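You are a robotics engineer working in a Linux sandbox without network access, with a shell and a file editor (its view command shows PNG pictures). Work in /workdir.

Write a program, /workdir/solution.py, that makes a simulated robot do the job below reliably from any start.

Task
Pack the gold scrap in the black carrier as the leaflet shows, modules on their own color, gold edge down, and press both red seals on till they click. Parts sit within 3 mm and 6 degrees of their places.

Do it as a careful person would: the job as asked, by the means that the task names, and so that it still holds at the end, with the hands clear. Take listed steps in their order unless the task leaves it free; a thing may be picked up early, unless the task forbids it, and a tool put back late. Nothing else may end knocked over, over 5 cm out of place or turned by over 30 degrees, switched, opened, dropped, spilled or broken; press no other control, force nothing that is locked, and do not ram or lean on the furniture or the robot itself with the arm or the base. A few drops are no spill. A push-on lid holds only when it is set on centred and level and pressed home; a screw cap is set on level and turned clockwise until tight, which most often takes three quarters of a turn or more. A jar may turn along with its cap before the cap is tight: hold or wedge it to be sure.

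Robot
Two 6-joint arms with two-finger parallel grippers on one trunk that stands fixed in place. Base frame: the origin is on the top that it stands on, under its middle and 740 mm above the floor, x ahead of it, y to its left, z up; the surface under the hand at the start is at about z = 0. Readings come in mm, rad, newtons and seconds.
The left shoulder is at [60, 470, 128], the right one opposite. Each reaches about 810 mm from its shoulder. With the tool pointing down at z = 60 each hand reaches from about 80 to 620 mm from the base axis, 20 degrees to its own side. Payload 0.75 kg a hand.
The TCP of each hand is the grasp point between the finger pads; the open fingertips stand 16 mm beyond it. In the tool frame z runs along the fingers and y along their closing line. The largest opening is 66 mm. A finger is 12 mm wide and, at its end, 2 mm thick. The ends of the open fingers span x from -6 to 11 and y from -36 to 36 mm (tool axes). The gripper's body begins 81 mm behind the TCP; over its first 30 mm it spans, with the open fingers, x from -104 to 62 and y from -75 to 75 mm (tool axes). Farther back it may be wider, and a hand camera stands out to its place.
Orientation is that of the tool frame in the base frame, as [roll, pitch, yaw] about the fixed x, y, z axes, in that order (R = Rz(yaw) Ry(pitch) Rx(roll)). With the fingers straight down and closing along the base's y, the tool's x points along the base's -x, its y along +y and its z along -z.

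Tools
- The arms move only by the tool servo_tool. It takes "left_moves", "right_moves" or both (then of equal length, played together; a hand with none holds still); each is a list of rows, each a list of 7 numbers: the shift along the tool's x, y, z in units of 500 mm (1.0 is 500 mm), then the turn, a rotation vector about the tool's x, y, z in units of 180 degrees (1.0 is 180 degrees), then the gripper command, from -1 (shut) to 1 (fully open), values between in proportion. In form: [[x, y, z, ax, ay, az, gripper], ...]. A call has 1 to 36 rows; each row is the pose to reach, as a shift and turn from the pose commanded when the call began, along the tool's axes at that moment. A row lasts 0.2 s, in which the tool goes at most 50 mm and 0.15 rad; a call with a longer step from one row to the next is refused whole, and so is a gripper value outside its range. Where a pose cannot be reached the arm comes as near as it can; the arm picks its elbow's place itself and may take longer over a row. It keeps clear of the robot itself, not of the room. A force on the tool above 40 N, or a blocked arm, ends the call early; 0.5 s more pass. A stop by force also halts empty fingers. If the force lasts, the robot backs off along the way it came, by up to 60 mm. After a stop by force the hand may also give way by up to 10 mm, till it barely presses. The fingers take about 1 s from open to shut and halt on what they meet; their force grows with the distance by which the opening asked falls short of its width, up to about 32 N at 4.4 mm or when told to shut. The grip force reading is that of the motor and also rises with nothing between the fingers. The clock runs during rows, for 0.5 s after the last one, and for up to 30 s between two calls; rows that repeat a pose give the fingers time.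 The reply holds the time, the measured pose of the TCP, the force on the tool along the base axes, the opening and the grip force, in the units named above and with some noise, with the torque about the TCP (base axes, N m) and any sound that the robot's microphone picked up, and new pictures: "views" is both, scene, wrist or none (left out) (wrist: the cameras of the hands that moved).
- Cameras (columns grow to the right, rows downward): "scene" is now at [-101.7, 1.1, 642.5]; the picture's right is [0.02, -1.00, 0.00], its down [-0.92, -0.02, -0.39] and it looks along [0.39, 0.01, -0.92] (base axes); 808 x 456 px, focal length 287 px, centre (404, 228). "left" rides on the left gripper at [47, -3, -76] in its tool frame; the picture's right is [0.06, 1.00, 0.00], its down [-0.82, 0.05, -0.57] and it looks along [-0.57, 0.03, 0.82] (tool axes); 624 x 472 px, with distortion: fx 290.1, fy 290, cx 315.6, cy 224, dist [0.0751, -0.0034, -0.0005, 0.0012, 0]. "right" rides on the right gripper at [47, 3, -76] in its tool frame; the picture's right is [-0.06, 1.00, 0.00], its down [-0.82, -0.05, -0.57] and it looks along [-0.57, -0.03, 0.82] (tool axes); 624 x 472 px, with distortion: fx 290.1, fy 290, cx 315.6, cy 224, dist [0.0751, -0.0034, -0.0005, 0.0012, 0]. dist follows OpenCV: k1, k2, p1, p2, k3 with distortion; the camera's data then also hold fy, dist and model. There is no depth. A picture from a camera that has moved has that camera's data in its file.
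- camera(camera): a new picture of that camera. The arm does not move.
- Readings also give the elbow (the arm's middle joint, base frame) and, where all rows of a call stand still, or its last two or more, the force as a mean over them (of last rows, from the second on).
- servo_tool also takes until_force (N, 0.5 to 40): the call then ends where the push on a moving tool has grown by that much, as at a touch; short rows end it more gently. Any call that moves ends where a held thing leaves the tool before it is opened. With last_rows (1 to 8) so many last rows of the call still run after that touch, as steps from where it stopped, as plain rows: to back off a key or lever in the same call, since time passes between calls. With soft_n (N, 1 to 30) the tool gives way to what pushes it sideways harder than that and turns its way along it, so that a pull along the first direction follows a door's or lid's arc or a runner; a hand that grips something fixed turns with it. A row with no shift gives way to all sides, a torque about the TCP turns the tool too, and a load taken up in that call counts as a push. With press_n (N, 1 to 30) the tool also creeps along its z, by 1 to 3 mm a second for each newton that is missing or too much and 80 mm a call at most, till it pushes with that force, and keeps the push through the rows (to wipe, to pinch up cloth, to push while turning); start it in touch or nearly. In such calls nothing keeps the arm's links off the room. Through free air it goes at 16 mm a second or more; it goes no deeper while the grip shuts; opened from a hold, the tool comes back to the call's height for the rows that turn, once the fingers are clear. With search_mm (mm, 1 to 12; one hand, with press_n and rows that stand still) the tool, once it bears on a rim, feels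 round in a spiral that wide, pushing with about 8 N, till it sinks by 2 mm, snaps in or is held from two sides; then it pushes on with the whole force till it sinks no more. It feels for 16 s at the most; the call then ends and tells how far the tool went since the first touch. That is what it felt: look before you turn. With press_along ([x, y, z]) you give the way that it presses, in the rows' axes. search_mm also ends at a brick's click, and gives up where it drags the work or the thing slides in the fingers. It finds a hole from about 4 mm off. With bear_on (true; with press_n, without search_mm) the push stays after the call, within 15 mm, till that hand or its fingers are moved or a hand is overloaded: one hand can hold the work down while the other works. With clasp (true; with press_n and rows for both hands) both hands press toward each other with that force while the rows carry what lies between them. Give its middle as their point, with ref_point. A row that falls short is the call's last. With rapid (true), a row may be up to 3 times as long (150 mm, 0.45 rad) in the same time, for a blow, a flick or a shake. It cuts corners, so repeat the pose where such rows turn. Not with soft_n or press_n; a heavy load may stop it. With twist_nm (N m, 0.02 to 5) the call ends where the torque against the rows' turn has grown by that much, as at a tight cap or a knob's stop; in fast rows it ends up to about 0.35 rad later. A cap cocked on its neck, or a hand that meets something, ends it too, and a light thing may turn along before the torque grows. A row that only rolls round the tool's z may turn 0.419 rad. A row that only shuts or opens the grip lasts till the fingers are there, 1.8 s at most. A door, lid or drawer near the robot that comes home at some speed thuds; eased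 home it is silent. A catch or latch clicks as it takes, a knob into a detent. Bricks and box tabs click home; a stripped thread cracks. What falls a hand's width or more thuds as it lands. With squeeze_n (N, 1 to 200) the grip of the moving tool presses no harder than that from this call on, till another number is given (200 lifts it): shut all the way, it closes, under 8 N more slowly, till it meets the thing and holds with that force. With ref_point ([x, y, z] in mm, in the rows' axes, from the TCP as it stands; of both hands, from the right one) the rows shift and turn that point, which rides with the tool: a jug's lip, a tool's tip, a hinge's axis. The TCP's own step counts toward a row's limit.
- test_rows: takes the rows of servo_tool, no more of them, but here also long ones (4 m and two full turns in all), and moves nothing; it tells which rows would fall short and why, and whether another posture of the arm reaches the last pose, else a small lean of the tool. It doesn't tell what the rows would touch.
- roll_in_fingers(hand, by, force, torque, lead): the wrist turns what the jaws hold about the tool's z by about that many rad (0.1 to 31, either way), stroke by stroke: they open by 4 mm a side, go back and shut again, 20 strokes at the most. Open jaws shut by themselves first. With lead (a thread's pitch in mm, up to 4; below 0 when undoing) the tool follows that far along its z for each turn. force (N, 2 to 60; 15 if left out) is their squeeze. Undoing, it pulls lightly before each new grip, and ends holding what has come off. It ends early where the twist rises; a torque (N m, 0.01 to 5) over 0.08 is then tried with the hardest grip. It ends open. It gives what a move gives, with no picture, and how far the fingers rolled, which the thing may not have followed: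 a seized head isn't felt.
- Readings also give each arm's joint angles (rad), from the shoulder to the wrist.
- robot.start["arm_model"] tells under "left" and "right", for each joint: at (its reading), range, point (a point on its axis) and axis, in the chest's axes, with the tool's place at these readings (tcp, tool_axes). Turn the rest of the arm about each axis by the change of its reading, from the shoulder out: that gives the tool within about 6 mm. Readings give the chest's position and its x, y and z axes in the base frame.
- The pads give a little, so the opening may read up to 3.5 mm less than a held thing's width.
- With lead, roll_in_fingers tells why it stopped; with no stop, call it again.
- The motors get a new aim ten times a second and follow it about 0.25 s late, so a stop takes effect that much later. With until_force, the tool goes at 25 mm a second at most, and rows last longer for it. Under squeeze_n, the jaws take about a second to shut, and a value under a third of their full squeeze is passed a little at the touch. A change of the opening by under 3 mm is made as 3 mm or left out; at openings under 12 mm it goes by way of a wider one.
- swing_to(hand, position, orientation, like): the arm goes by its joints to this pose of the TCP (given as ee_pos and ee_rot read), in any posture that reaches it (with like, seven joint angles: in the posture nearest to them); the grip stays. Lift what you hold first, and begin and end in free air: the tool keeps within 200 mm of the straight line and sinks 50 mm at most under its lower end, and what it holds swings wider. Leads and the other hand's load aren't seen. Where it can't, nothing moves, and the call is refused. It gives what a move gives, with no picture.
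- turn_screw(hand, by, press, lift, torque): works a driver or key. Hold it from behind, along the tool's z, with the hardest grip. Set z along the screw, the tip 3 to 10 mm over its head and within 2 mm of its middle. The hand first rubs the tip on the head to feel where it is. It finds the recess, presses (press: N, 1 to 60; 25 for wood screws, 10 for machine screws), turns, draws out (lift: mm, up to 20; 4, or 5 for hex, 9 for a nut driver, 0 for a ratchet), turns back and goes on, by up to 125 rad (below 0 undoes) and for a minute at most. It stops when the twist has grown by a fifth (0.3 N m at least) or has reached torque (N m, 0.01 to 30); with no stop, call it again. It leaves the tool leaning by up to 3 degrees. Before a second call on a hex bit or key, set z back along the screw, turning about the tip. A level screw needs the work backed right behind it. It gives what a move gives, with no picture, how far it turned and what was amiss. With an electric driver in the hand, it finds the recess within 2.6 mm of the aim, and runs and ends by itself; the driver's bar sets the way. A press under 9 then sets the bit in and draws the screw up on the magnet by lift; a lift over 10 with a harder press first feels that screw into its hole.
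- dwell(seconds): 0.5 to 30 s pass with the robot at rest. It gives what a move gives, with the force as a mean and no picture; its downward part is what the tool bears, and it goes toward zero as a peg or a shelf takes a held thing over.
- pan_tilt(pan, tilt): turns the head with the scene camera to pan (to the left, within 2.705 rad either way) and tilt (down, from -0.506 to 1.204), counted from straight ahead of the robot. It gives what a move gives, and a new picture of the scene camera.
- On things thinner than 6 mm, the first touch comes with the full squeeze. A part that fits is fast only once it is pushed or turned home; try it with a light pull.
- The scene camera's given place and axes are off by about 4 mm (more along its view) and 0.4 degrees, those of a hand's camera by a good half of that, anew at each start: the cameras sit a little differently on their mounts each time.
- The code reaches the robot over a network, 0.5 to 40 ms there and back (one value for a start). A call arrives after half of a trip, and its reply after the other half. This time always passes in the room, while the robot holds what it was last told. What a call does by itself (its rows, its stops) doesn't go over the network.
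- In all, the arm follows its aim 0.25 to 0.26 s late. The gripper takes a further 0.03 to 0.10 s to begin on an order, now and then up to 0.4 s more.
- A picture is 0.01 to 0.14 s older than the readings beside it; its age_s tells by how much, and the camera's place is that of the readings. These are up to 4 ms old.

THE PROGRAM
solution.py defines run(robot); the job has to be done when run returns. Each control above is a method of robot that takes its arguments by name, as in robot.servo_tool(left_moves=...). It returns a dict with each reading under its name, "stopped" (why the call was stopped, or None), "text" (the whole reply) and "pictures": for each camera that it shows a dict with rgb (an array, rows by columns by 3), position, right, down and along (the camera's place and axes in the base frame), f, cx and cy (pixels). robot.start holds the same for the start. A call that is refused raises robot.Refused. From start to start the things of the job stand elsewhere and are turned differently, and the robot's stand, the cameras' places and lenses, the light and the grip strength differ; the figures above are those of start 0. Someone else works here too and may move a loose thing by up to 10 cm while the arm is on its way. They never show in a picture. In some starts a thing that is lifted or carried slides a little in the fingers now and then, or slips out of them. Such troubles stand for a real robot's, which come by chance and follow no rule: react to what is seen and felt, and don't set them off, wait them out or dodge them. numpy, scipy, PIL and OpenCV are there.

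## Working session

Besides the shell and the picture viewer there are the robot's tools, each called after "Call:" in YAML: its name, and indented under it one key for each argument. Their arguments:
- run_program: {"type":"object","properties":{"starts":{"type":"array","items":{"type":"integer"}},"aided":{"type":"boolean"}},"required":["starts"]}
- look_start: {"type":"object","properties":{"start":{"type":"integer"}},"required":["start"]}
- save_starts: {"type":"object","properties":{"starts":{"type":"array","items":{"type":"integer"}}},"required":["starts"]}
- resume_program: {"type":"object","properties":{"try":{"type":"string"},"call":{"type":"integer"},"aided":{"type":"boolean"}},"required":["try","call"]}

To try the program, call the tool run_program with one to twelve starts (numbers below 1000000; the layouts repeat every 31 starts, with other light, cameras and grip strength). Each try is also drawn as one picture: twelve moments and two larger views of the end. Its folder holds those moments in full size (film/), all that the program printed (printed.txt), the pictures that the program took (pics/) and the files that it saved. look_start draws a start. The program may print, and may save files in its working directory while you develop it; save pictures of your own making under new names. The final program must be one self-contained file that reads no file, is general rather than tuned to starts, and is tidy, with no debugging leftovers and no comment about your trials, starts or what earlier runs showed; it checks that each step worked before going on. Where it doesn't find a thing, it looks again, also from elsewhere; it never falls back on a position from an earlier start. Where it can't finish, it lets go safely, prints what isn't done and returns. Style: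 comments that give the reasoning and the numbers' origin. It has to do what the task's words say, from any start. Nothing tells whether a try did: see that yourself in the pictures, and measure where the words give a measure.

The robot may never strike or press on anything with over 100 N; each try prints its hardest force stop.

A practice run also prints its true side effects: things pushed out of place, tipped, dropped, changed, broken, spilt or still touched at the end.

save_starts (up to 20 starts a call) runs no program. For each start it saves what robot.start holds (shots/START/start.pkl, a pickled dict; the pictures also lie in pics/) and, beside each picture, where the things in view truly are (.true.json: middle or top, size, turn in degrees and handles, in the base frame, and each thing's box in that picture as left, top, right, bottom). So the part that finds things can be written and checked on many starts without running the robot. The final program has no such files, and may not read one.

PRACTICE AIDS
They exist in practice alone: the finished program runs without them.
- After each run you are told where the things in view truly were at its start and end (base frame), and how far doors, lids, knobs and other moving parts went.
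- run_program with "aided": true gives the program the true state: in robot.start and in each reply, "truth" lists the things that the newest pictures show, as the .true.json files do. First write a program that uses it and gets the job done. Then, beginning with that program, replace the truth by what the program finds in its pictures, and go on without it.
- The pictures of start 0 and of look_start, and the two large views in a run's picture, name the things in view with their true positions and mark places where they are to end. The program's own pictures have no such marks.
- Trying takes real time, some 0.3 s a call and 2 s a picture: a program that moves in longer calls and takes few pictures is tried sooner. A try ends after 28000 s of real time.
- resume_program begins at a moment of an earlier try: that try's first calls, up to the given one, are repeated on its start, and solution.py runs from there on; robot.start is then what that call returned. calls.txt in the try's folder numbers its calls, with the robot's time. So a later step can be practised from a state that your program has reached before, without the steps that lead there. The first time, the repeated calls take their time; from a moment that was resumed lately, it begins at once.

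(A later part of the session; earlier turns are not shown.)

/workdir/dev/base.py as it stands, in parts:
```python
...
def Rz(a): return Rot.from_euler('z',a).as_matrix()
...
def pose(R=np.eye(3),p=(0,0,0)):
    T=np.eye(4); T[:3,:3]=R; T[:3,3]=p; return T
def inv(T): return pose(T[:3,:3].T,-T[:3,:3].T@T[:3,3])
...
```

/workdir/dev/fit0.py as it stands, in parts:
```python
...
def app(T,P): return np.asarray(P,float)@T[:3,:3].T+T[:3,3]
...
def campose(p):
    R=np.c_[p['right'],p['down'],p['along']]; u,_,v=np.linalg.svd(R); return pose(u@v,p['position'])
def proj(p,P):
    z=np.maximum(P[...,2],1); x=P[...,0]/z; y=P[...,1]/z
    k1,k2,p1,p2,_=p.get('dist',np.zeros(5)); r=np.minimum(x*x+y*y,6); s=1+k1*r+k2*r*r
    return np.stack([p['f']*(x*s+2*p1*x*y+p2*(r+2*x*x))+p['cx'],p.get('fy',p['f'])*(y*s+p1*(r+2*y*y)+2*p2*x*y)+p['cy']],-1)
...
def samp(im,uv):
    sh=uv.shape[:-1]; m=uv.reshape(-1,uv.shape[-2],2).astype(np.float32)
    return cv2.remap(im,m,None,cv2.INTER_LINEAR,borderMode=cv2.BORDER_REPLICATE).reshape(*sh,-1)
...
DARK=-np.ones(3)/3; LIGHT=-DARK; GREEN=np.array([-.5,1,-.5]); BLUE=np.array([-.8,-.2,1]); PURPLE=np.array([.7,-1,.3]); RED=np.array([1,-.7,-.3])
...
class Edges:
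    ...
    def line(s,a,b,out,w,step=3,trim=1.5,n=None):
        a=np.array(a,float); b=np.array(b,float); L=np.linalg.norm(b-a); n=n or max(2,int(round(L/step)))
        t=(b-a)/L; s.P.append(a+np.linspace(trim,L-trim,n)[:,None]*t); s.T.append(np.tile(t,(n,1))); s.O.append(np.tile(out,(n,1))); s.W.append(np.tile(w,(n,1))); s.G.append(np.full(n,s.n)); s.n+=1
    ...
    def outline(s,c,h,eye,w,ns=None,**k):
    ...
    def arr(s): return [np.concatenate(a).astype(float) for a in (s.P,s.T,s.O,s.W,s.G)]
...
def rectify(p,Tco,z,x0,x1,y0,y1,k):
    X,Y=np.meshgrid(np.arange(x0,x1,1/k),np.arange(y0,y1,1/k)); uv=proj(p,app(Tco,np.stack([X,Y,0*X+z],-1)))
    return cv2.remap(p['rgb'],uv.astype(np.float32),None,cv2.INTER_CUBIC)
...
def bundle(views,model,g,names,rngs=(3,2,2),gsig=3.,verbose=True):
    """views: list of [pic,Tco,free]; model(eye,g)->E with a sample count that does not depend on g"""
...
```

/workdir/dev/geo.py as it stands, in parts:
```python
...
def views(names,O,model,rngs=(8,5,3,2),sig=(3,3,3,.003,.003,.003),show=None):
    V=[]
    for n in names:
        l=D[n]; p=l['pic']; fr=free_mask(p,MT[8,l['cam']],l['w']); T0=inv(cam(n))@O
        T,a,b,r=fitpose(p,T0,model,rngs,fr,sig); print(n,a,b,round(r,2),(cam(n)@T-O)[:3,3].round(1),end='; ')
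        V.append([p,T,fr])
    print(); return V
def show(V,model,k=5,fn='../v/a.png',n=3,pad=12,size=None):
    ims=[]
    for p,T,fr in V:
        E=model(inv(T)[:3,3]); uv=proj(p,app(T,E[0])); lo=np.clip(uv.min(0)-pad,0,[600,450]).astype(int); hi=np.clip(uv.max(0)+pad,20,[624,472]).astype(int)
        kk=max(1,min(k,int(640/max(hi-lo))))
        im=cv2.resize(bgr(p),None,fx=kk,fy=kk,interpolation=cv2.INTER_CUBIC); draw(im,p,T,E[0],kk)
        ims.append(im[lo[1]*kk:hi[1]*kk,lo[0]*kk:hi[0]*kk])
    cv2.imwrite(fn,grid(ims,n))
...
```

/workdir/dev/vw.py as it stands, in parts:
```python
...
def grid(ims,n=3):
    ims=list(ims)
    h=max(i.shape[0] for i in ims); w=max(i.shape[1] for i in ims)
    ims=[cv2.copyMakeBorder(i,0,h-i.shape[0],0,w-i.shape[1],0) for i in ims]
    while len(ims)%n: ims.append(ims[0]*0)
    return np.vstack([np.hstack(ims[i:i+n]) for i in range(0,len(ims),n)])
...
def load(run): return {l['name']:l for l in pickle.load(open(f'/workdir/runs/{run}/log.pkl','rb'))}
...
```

View /workdir/v/b.png

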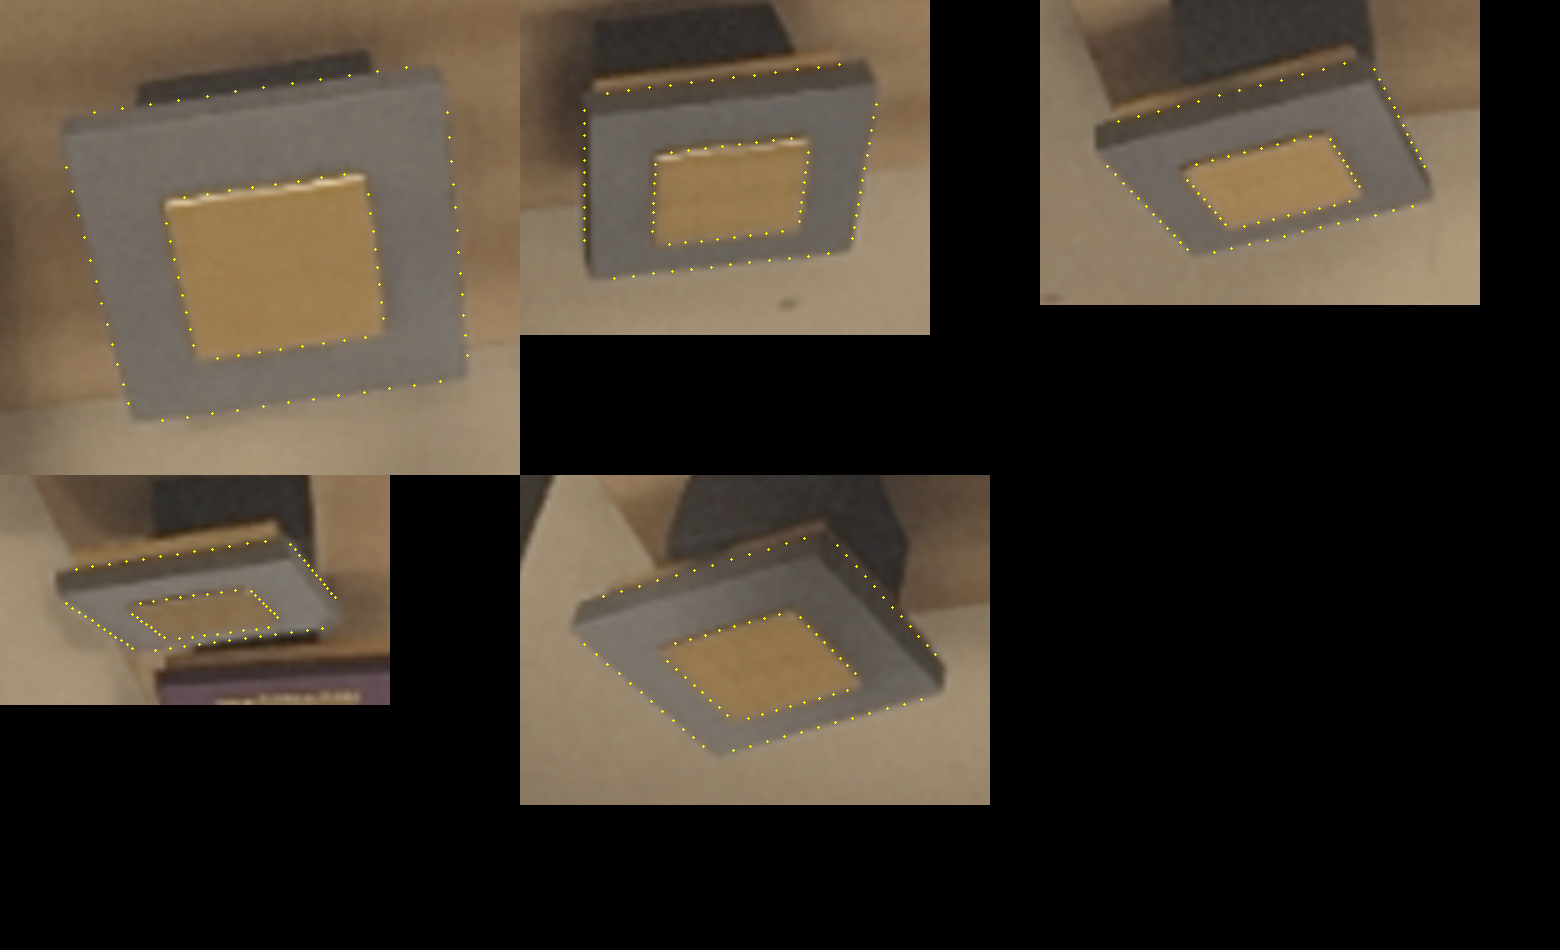

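```bash
cd /workdir/dev; cat > geo2.py <<'E'
from geo import *
def circle(E,c,r,w,n=16,sign=1,arc=None):
    a=np.arange(n)*2*np.pi/n if arc is None else np.linspace(*arc,n); o=np.c_[np.cos(a),np.sin(a),0*a]
    E.P.append(np.array(c)+r*o); E.T.append(np.c_[-o[:,1],o[:,0],0*a]); E.O.append(sign*o); E.W.append(np.tile(w,(n,1))); E.G.append(np.full(n,E.n)); E.n+=1
def cyl(E,c,r,z0,z1,eye,w,n=5,top=True,bot=True):
    d=eye[:2]-c; a=np.arctan2(d[1],d[0]); b=np.arccos(min(1,r/np.hypot(*d))) if 0 else np.arccos(min(1,round(r)/np.hypot(*d)))
    for s in (-1,1):
        o=np.array([np.cos(a+s*b),np.sin(a+s*b),0]); E.line(np.r_[c,z0]+r*o,np.r_[c,z1]+r*o,o,w,n=n)
    if bot: circle(E,[*c,z0],r,w,9,arc=(a-b+.3,a+b-.3))
    if top: circle(E,[*c,z1],r,w,9,arc=(a+b+.3,a-b-.3+2*np.pi))
if __name__=='__main__':
  g=dict(hx=70,hy=8,z1=16,z0=0,X=64,r=4)
  def model(eye,g=g):
    E=Edges(); E.outline([0,0,(g['z1']+g['z0'])/2],[g['hx'],g['hy'],(g['z1']-g['z0'])/2],eye,PINK,ns=(40,6,6),trim=2)
    for s in (-1,1): circle(E,[s*g['X'],0,g['z1']],g['r'],DARK)
    return E.arr()
  V=views(['bar0','bar1','bar2','bar3','bar4'],pose(Rz(np.radians(-76)),[379,119,0]),model,(14,8,5,3,2))
  g=bundle(V,model,g,['hy','z1','X','r'],(5,3,2)); g=bundle(V,model,g,['hy','z1','X','r'])
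  show(V,lambda e:model(e,g),fn='../v/a.png')
  g=dict(r=9,z1=17)
  def model(eye,g=g):
    E=Edges(); cyl(E,np.zeros(2),g['r'],0,g['z1'],eye,RED); return E.arr()
  V=views(['bar3','bar4','bar1','bar2'],pose(np.eye(3),[451,4,0]),model,(8,5,3,2))
  print([round(float(np.linalg.norm(v[1][:3,3])),1) for v in V])
  show(V,lambda e:model(e,g),fn='../v/b.png',k=10,n=4)
  g=dict(hx=30,hy=7,z0=56,z1=74,t0=135,t1=166,ty=13,tz=3,X=152,r=5)
  def model(eye,g=g):
    E=Edges(); E.outline([0,0,(g['z1']+g['z0'])/2],[g['hx'],g['hy'],(g['z1']-g['z0'])/2],eye,DARK,ns=(20,5,6),trim=3)
    for s in (-1,1):
        E.outline([s*(g['t0']+g['t1'])/2,0,g['tz']/2],[(g['t1']-g['t0'])/2,g['ty'],g['tz']/2-1e-3 if 0 else g['tz']/2],eye,DARK,ns=(10,10,2),trim=3)
        circle(E,[s*g['X'],0,g['tz']],g['r'],LIGHT)
    return E.arr()
  V=views([f'lid{i}' for i in range(10)],pose(Rz(np.radians(-169)),[330,382,0]),model,(10,8,5,3,2),sig=(3,3,3,.005,.005,.02))
  show(V,lambda e:model(e,g),fn='../v/c.png',n=4)
E
python3 geo2.py
```

```text
bar0 54 56 0.28 [ 0.3  0.1 -2.8]; bar1 116 136 0.26 [-1.2 -0.1 -2. ]; bar2 110 124 0.48 [-0.3 -0.1 -1.9]; bar3 34 47 0.21 [-0.5 -0.1 -2.2]; bar4 58 69 0.4 [ 0.4 -0.8 -2.2]; 
hy=7.90(0.04) z1=15.32(0.16) X=63.18(0.09) r=3.72(0.04)
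median r [0.12, 0.18, 0.14, 0.16, 0.13]
hy=7.90(0.04) z1=15.31(0.16) X=63.18(0.09) r=3.72(0.04)
median r [0.11, 0.17, 0.14, 0.16, 0.13]
bar3 11 28 0.1 [-0.6 -0.3 -0.6]; bar4 11 28 1.33 [-0.8 -0.6 -0.6]; bar1 17 28 0.3 [-0.8 -0.4 -0.1]; bar2 13 28 0.61 [-0.4 -0.4 -0. ]; 
[155.3, 186.6, 259.7, 274.7]
lid0 60 174 0.1 [ 1.5  0.5 -0.5]; lid1 31 62 0.12 [-3.6  1.2 -1.2]; lid2 48 62 0.54 [-2.9 -1.9 -0.3]; lid3 37 118 0.11 [-0.3 -0.8 -0.4]; lid4 52 62 0.52 [-1.7 -2.1 -1.1]; lid5 19 56 0.2 [ 0.4 -2.   0.1]; lid6 20 56 0.15 [0.1 1.2 1.2]; lid7 51 174 0.88 [ 1.6  0.5 -0.8]; lid8 20 56 0.06 [ 0.8 -0.5  0.7]; lid9 20 56 0.07 [ 0.  -0.2  0.3]; 
```

```bash
cd /workdir/dev; cat > t.py <<'E'
from vw import *
a,b,c=[cv2.imread(f'../v/{n}.png') for n in 'abc']; print(a.shape,b.shape,c.shape)
cv2.imwrite('../v/d.png',grid([a[:640],b],1))
E
python3 t.py
```

```text
(1088, 1392, 3) (630, 2160, 3) (1722, 2188, 3)
```

View /workdir/v/d.png

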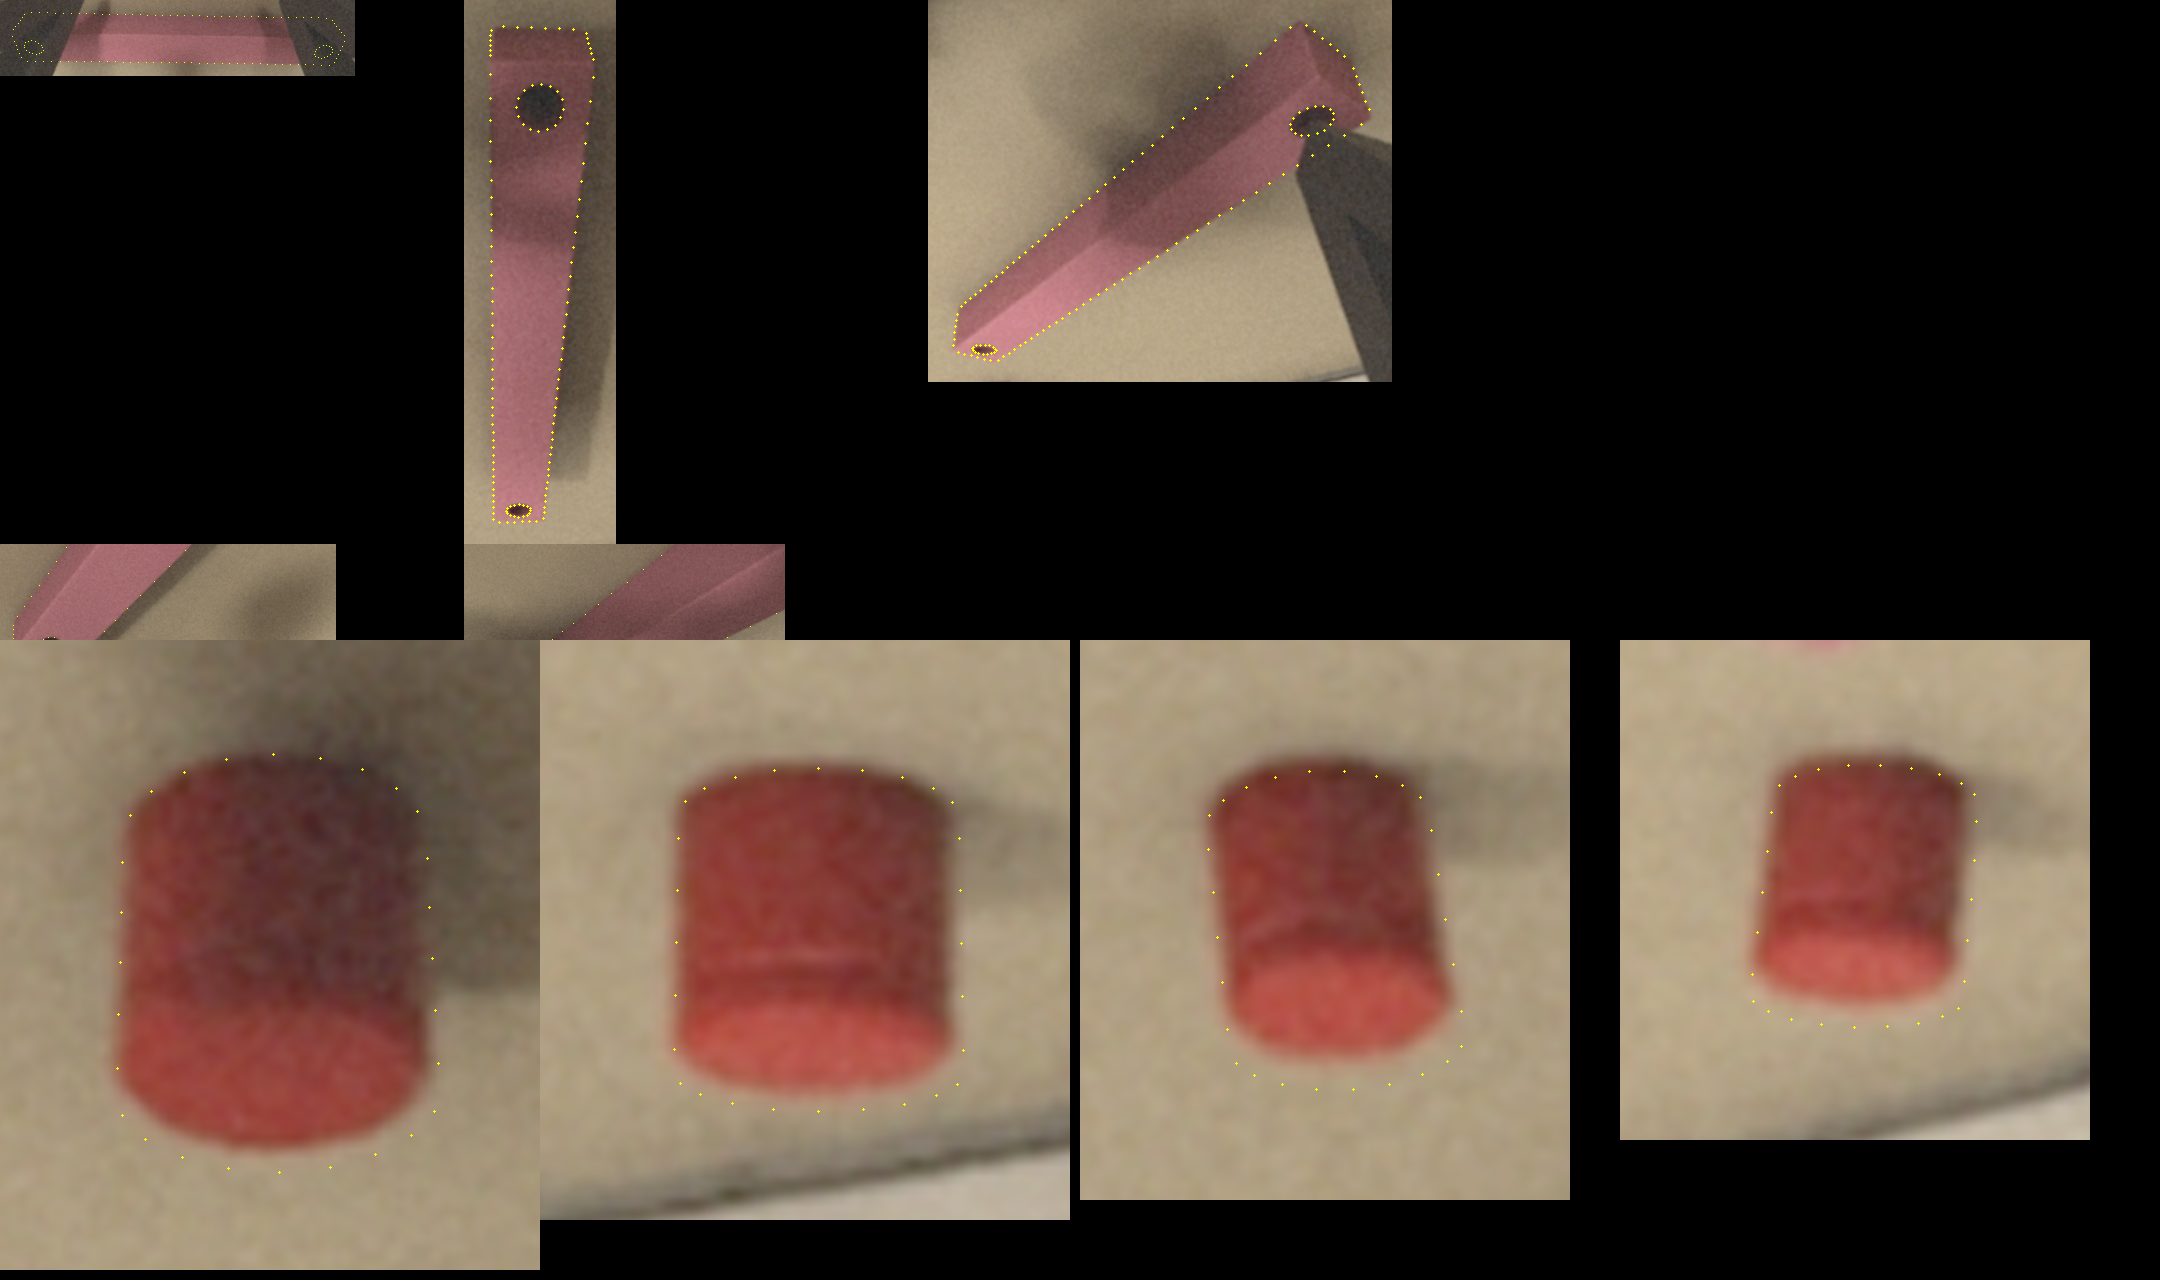

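View /workdir/v/c.png

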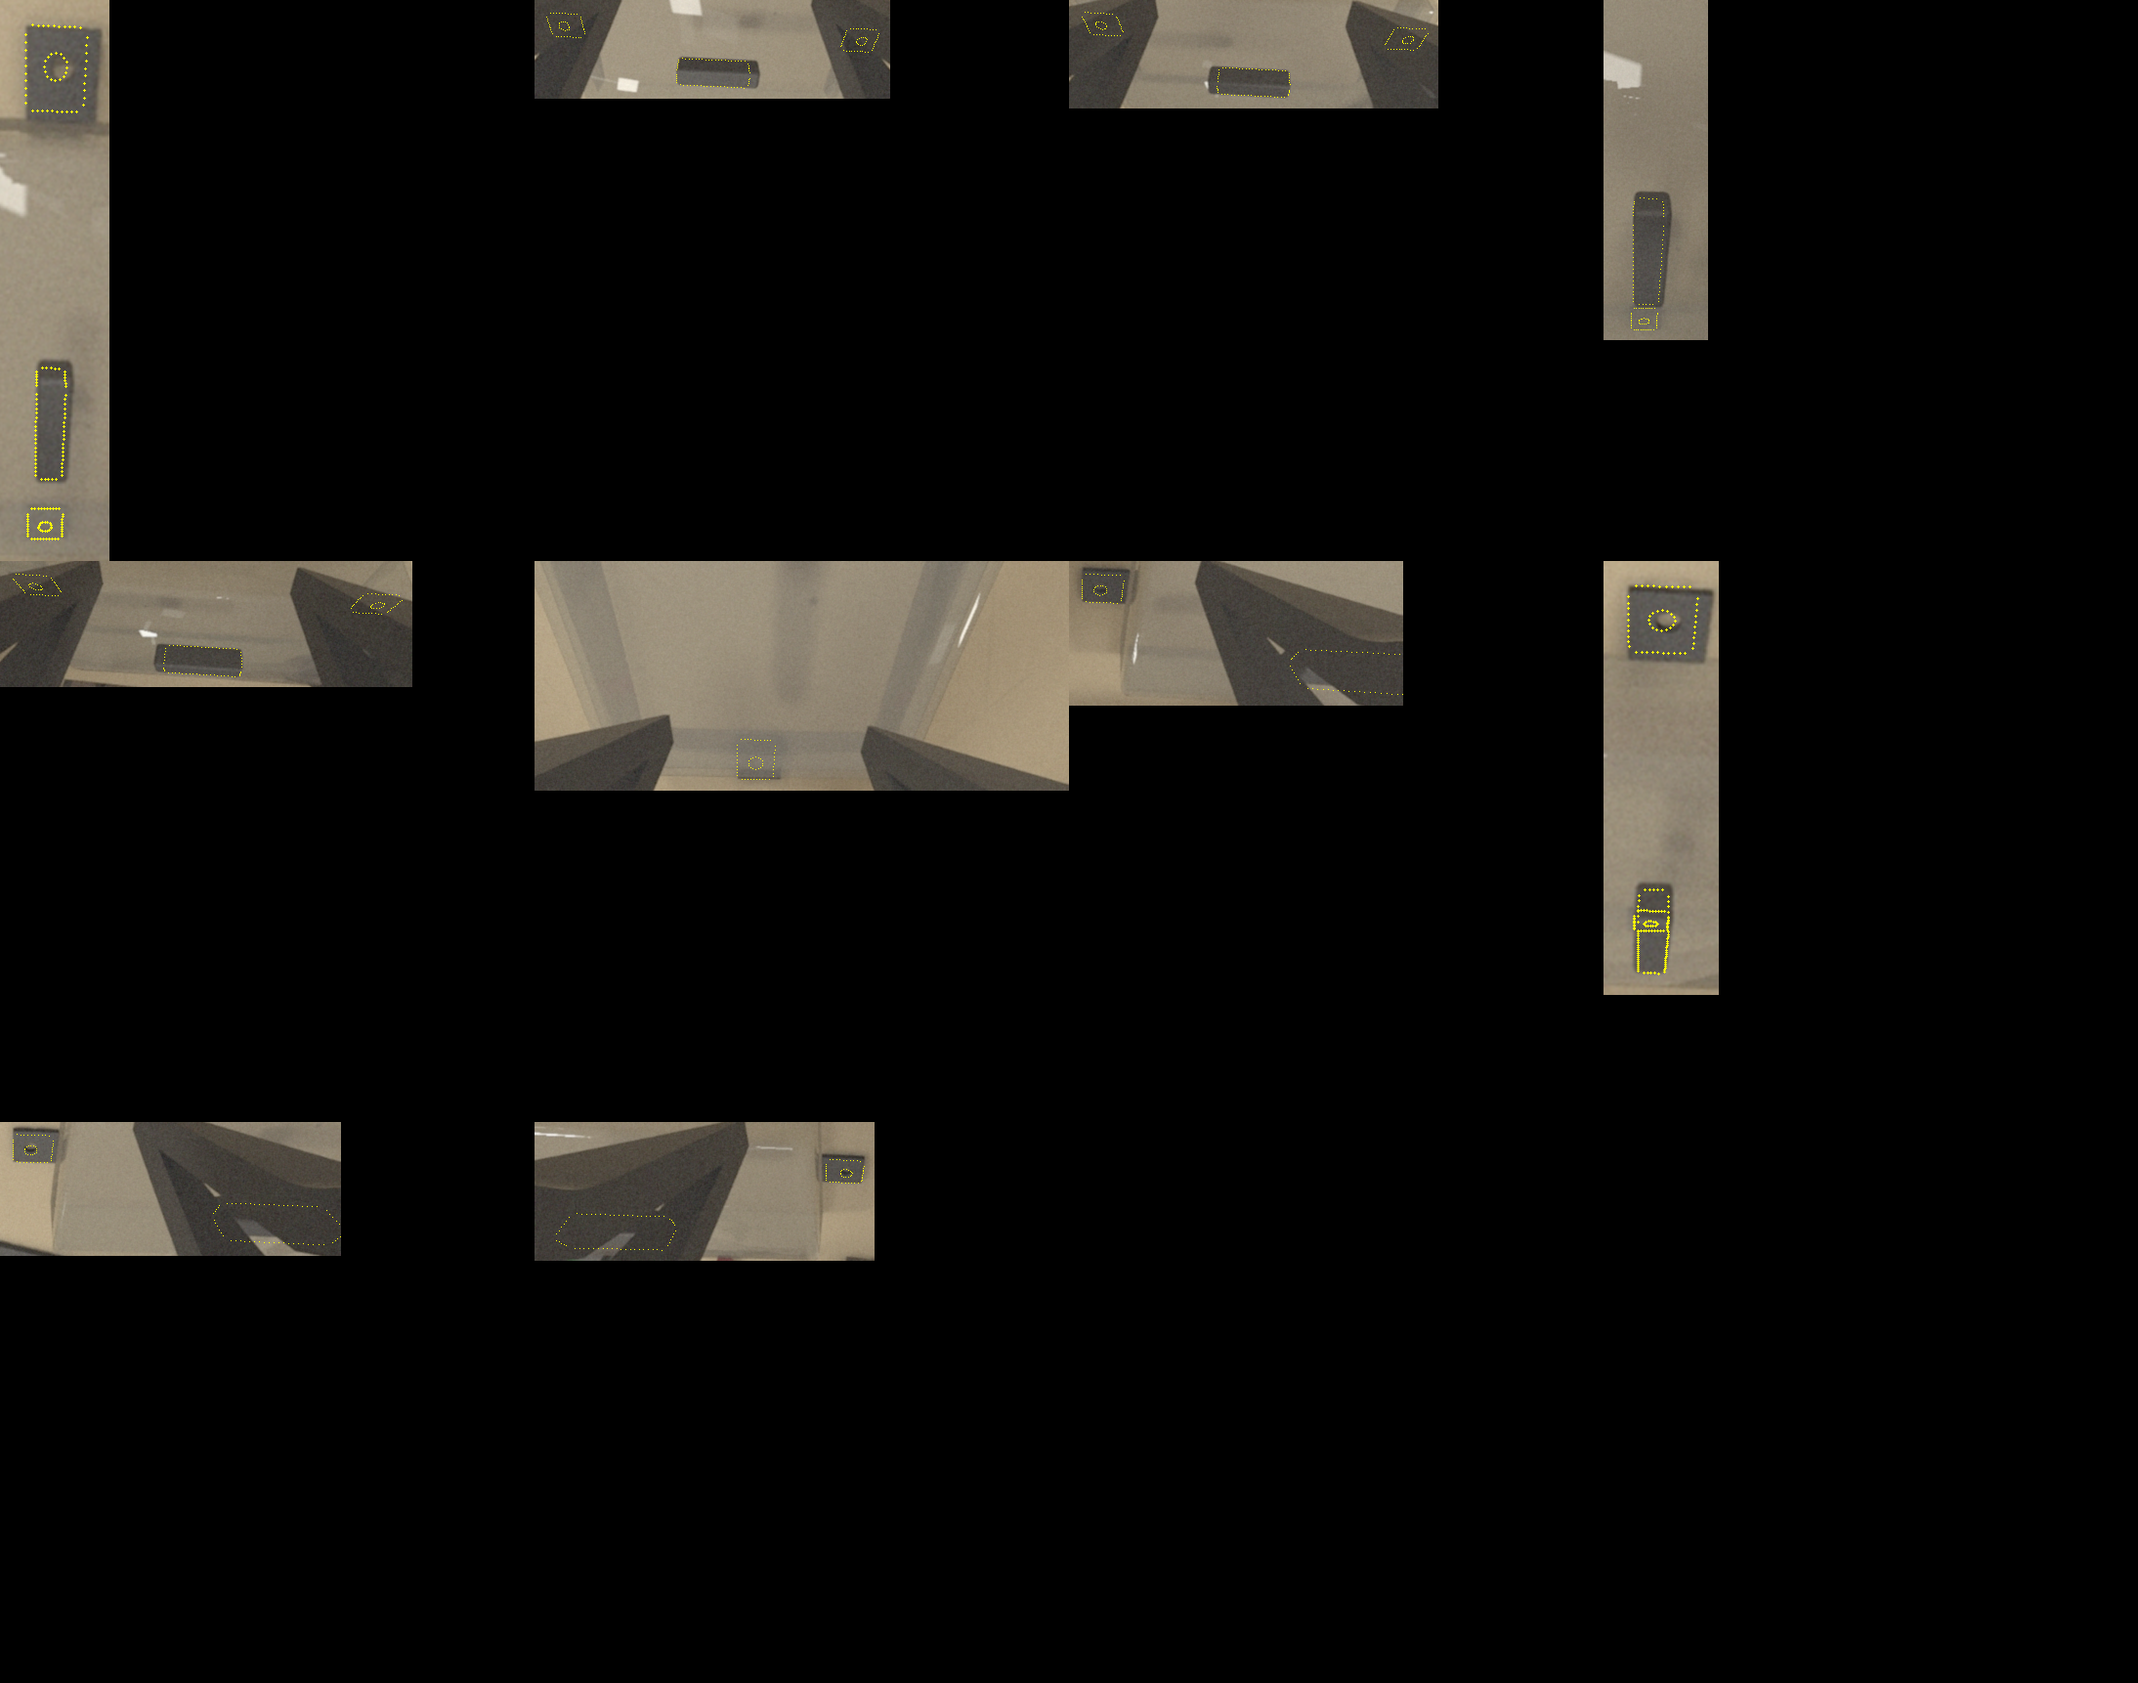

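```bash
cd /workdir/dev; python3 - <<'E'
import json; t=json.load(open('/workdir/shots/7/pics/000_scene.true.json')); print(json.dumps(t)[:1500])
E
cat > col.py <<'E'
from fit0 import *; from vw import *; import json
def feat(c,ref):
    l=np.log(c+8.)-np.log(ref+8.); return np.stack([l[...,0]-l[...,1],l[...,2]-l[...,1],l.mean(-1)],-1)
R={}
for s in range(31):
    d=pickle.load(open(f'/workdir/shots/{s}/start.pkl','rb')); p=d['pictures']['scene']; Tc=inv(campose(p))
    t=json.load(open(f'/workdir/shots/{s}/pics/000_scene.true.json')); t=t if isinstance(t,list) else t['things']
    top=rectify(p,Tc,0,50,520,-400,400,.25).reshape(-1,3).astype(float); ref=np.median(top[top.sum(1)>np.percentile(top.sum(1),55)],0)
    R.setdefault('ref',[]).append(ref)
    f=p['rgb'].astype(np.float32)
    def add(n,T,P,sel=None):
        c=samp(f,proj(p,app(Tc@T,np.array(P,float)))[None])[0]; F=feat(c,ref)
        R.setdefault(n,[]).append(np.median(F,0) if sel is None else F[np.argmax(F@sel)])
    near=lambda z,r=8:[[x,y,z] for x in np.arange(-r,r+1,2) for y in np.arange(-r,r+1,2)]
    for o in t:
        m=o.get('middle',o.get('middle_mm')); T=pose(Rz(np.radians(o.get('turn',o.get('turn_deg',0)))),[m[0],m[1],0]); n=o['name']
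        if 'shipping' in n:
            add('car',T,[[x,y,8] for x in(-140,140) for y in(-50,-30,30,50)]); add('green',T,[[x,30,8] for x in range(-100,-60,2)],[-1,-1,0]); add('blue',T,[[x,30,8] for x in range(-40,0,2)],[-1,1,0])
            add('ppad',T,[[48,38,13],[48,-38,13]]); add('gpad',T,[[99,38,13],[99,-38,13]])
        if 'large' in n: add('gold',T,near(24,4)); add('purple',T,[[x*19,y*19,23] for x in(-1,0,1) for y in(-1,0,1) if x or y])
        if 'small' in n: add('golds',T,near(24,2)); add('grey',T,near(23,16),[-1,1,1.5])
        if 'bar' in n: add('pink',T,near(16),[1,0,0])
        if 'seal' in n: add('red',T,near(16),[1,0,0])
        if 'lid' in n: add('handle',T,near(74),[0,0,-1]); add('lid',T,[[x,y,56] for x in(-80,80) for y in(-40,40)])
        if 'leaflet' in n: add('white',T,[[x,-90,8] for x in range(-190,190,20)])
        if 'module' in n: add('rack',T,[[x,y,8] for x in range(-12,13,2) for y in(-40,0,40)],[0,0,1]); add('rackd',T,[[x,y,20] for x in range(-12,13,2) for y in(-40,0,40)])
for k,v in R.items(): print(k,np.percentile(v,50,0),np.percentile(v,10,0),np.percentile(v,90,0))
E
python3 col.py
```

```text
{"time_s": 0.0, "things": [{"name": "shipping carrier", "centre": [232.0, 19.0, 26.0], "size": [336.0, 168.0, 52.0], "yaw": 98.0, "tilt": 0, "foot_top_z": [0.0, 52.0], "box": [351, 220, 486, 280]}, {"name": "memory module", "centre": [285.0, -231.0, 23.0], "size": [4.0, 133.0, 30.0], "yaw": -90.0, "tilt": 0, "foot_top_z": [8.0, 38.0], "box": [511, 213, 519, 263]}, {"name": "memory module", "centre": [285.0, -309.0, 23.0], "size": [4.0, 133.0, 30.0], "yaw": -90.0, "tilt": 0, "foot_top_z": [8.0, 38.0], "box": [540, 217, 551, 267]}, {"name": "memory module", "centre": [285.0, -257.0, 23.0], "size": [4.0, 133.0, 30.0], "yaw": -90.0, "tilt": 0, "foot_top_z":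 [8.0, 38.0], "box": [520, 215, 529, 264]}, {"name": "memory module", "centre": [285.0, -335.0, 23.0], "size": [4.0, 133.0, 30.0], "yaw": -90.0, "tilt": 0, "foot_top_z": [8.0, 38.0], "box": [549, 218, 562, 268]}, {"name": "memory module", "centre": [285.0, -205.0, 23.0], "size": [4.0, 133.0, 30.0], "yaw": -90.0, "tilt": 0, "foot_top_z": [8.0, 38.0], "box": [501, 212, 508, 261]}, {"name": "memory module", "centre": [285.0, -283.0, 23.0], "size": [4.0, 133.0, 30.0], "yaw": -90.0, "tilt": 0, "foot_top_z": [8.0, 38.0], "box": [530, 216, 540, 265]}, {"name": "large ceramic chip", "centre": [430.0, -170.0, 20.0], "size": [49.0, 49.0, 8.0], "yaw": -90.0, "tilt": 0, "foot_top_z": [16.0, 24.0], "box": [480, 185, 498, 200]}, {"name": "large ceramic chip", "centre": [430.0, -314.0, 20.0], "size": [49.0, 49.0, 8.0], "yaw": -87.0, "tilt": 0Traceback (most recent call last):
  File "/workdir/dev/col.py", line 16, in <module>
    m=o.get('middle',o.get('middle_mm')); T=pose(Rz(np.radians(o.get('turn',o.get('turn_deg',0)))),[m[0],m[1],0]); n=o['name']
                                                                                                    ~^^^
TypeError: 'NoneType' object is not subscriptable
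```

```bash
cd /workdir/dev; sed -i "s/o.get('middle',o.get('middle_mm'))/o['centre']/; s/o.get('turn',o.get('turn_deg',0))/o['yaw']/" col.py; python3 col.py; python3 - <<'E'
import sys; sys.path.insert(0,'/workdir/dev')
from fit0 import *; from vw import *; import json
ims=[]
for s in (4,21,20,25):
    d=pickle.load(open(f'/workdir/shots/{s}/start.pkl','rb')); p=d['pictures']['scene']; Tc=inv(campose(p))
    im=rectify(p,Tc,20,150,520,-520,-100,1.1)[:,:,::-1]; ims.append(gam(im))
    t=json.load(open(f'/workdir/shots/{s}/pics/000_scene.true.json'))['things']; print([ (o['centre'],o['size'],o['yaw'],o['foot_top_z']) for o in t if 'leaflet' in o['name']])
cv2.imwrite('/workdir/v/a.png',grid(ims,4))
E
```

```text
ref [166. 141. 109.] [143. 119.  92.] [183. 154. 115.]
car [-0.1   0.21 -0.76] [-0.1   0.21 -0.84] [-0.09  0.23 -0.71]
green [-0.7  -0.23 -0.78] [-0.77 -0.25 -0.93] [-0.67 -0.2  -0.69]
blue [-0.43  0.7  -0.68] [-0.46  0.69 -0.76] [-0.41  0.72 -0.59]
ppad [ 0.11  0.36 -0.66] [ 0.1   0.35 -0.74] [ 0.12  0.37 -0.62]
gpad [-0.09  0.2  -0.24] [-0.1   0.18 -0.33] [-0.08  0.21 -0.19]
rack [ 0.03 -0.03 -0.47] [-0.06 -0.09 -0.64] [ 0.09  0.16 -0.23]
rackd [ 0.03 -0.03 -0.92] [-0.03 -0.08 -1.2 ] [ 0.08  0.15 -0.65]
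gold [ 0.13 -0.29 -0.4 ] [ 0.12 -0.3  -0.49] [ 0.14 -0.16 -0.34]
purple [ 0.14  0.18 -0.8 ] [ 0.1   0.05 -0.91] [ 0.17  0.32 -0.47]
golds [ 0.11 -0.19 -0.48] [ 0.02 -0.27 -0.61] [ 0.13  0.02 -0.4 ]
grey [-0.04  0.09 -0.18] [-0.09  0.03 -0.44] [-0.01  0.21  0.01]
pink [ 0.52  0.34 -0.4 ] [ 0.46  0.32 -0.68] [ 0.63  0.37 -0.06]
handle [-0.05  0.14 -1.06] [-0.08  0.06 -1.27] [-0.02  0.19 -0.99]
lid [-0.04  0.08 -0.3 ] [-0.05  0.06 -0.36] [-0.03  0.1  -0.24]
red [ 1.13  0.07 -0.74] [ 1.04  0.01 -0.92] [ 1.17  0.11 -0.68]
white [-0.06  0.13  0.06] [-0.06  0.11 -0.4 ] [-0.05  0.14  0.12]
[([502.0, -41.0, 133.0], [420.0, 193.0, 265.0], -88.0, [0.0, 265.0])]
[([619.0, 20.0, 133.0], [420.0, 193.0, 265.0], -90.0, [0.0, 265.0])]
[([616.0, 65.0, 133.0], [420.0, 193.0, 265.0], -91.0, [0.0, 265.0])]
[]
```

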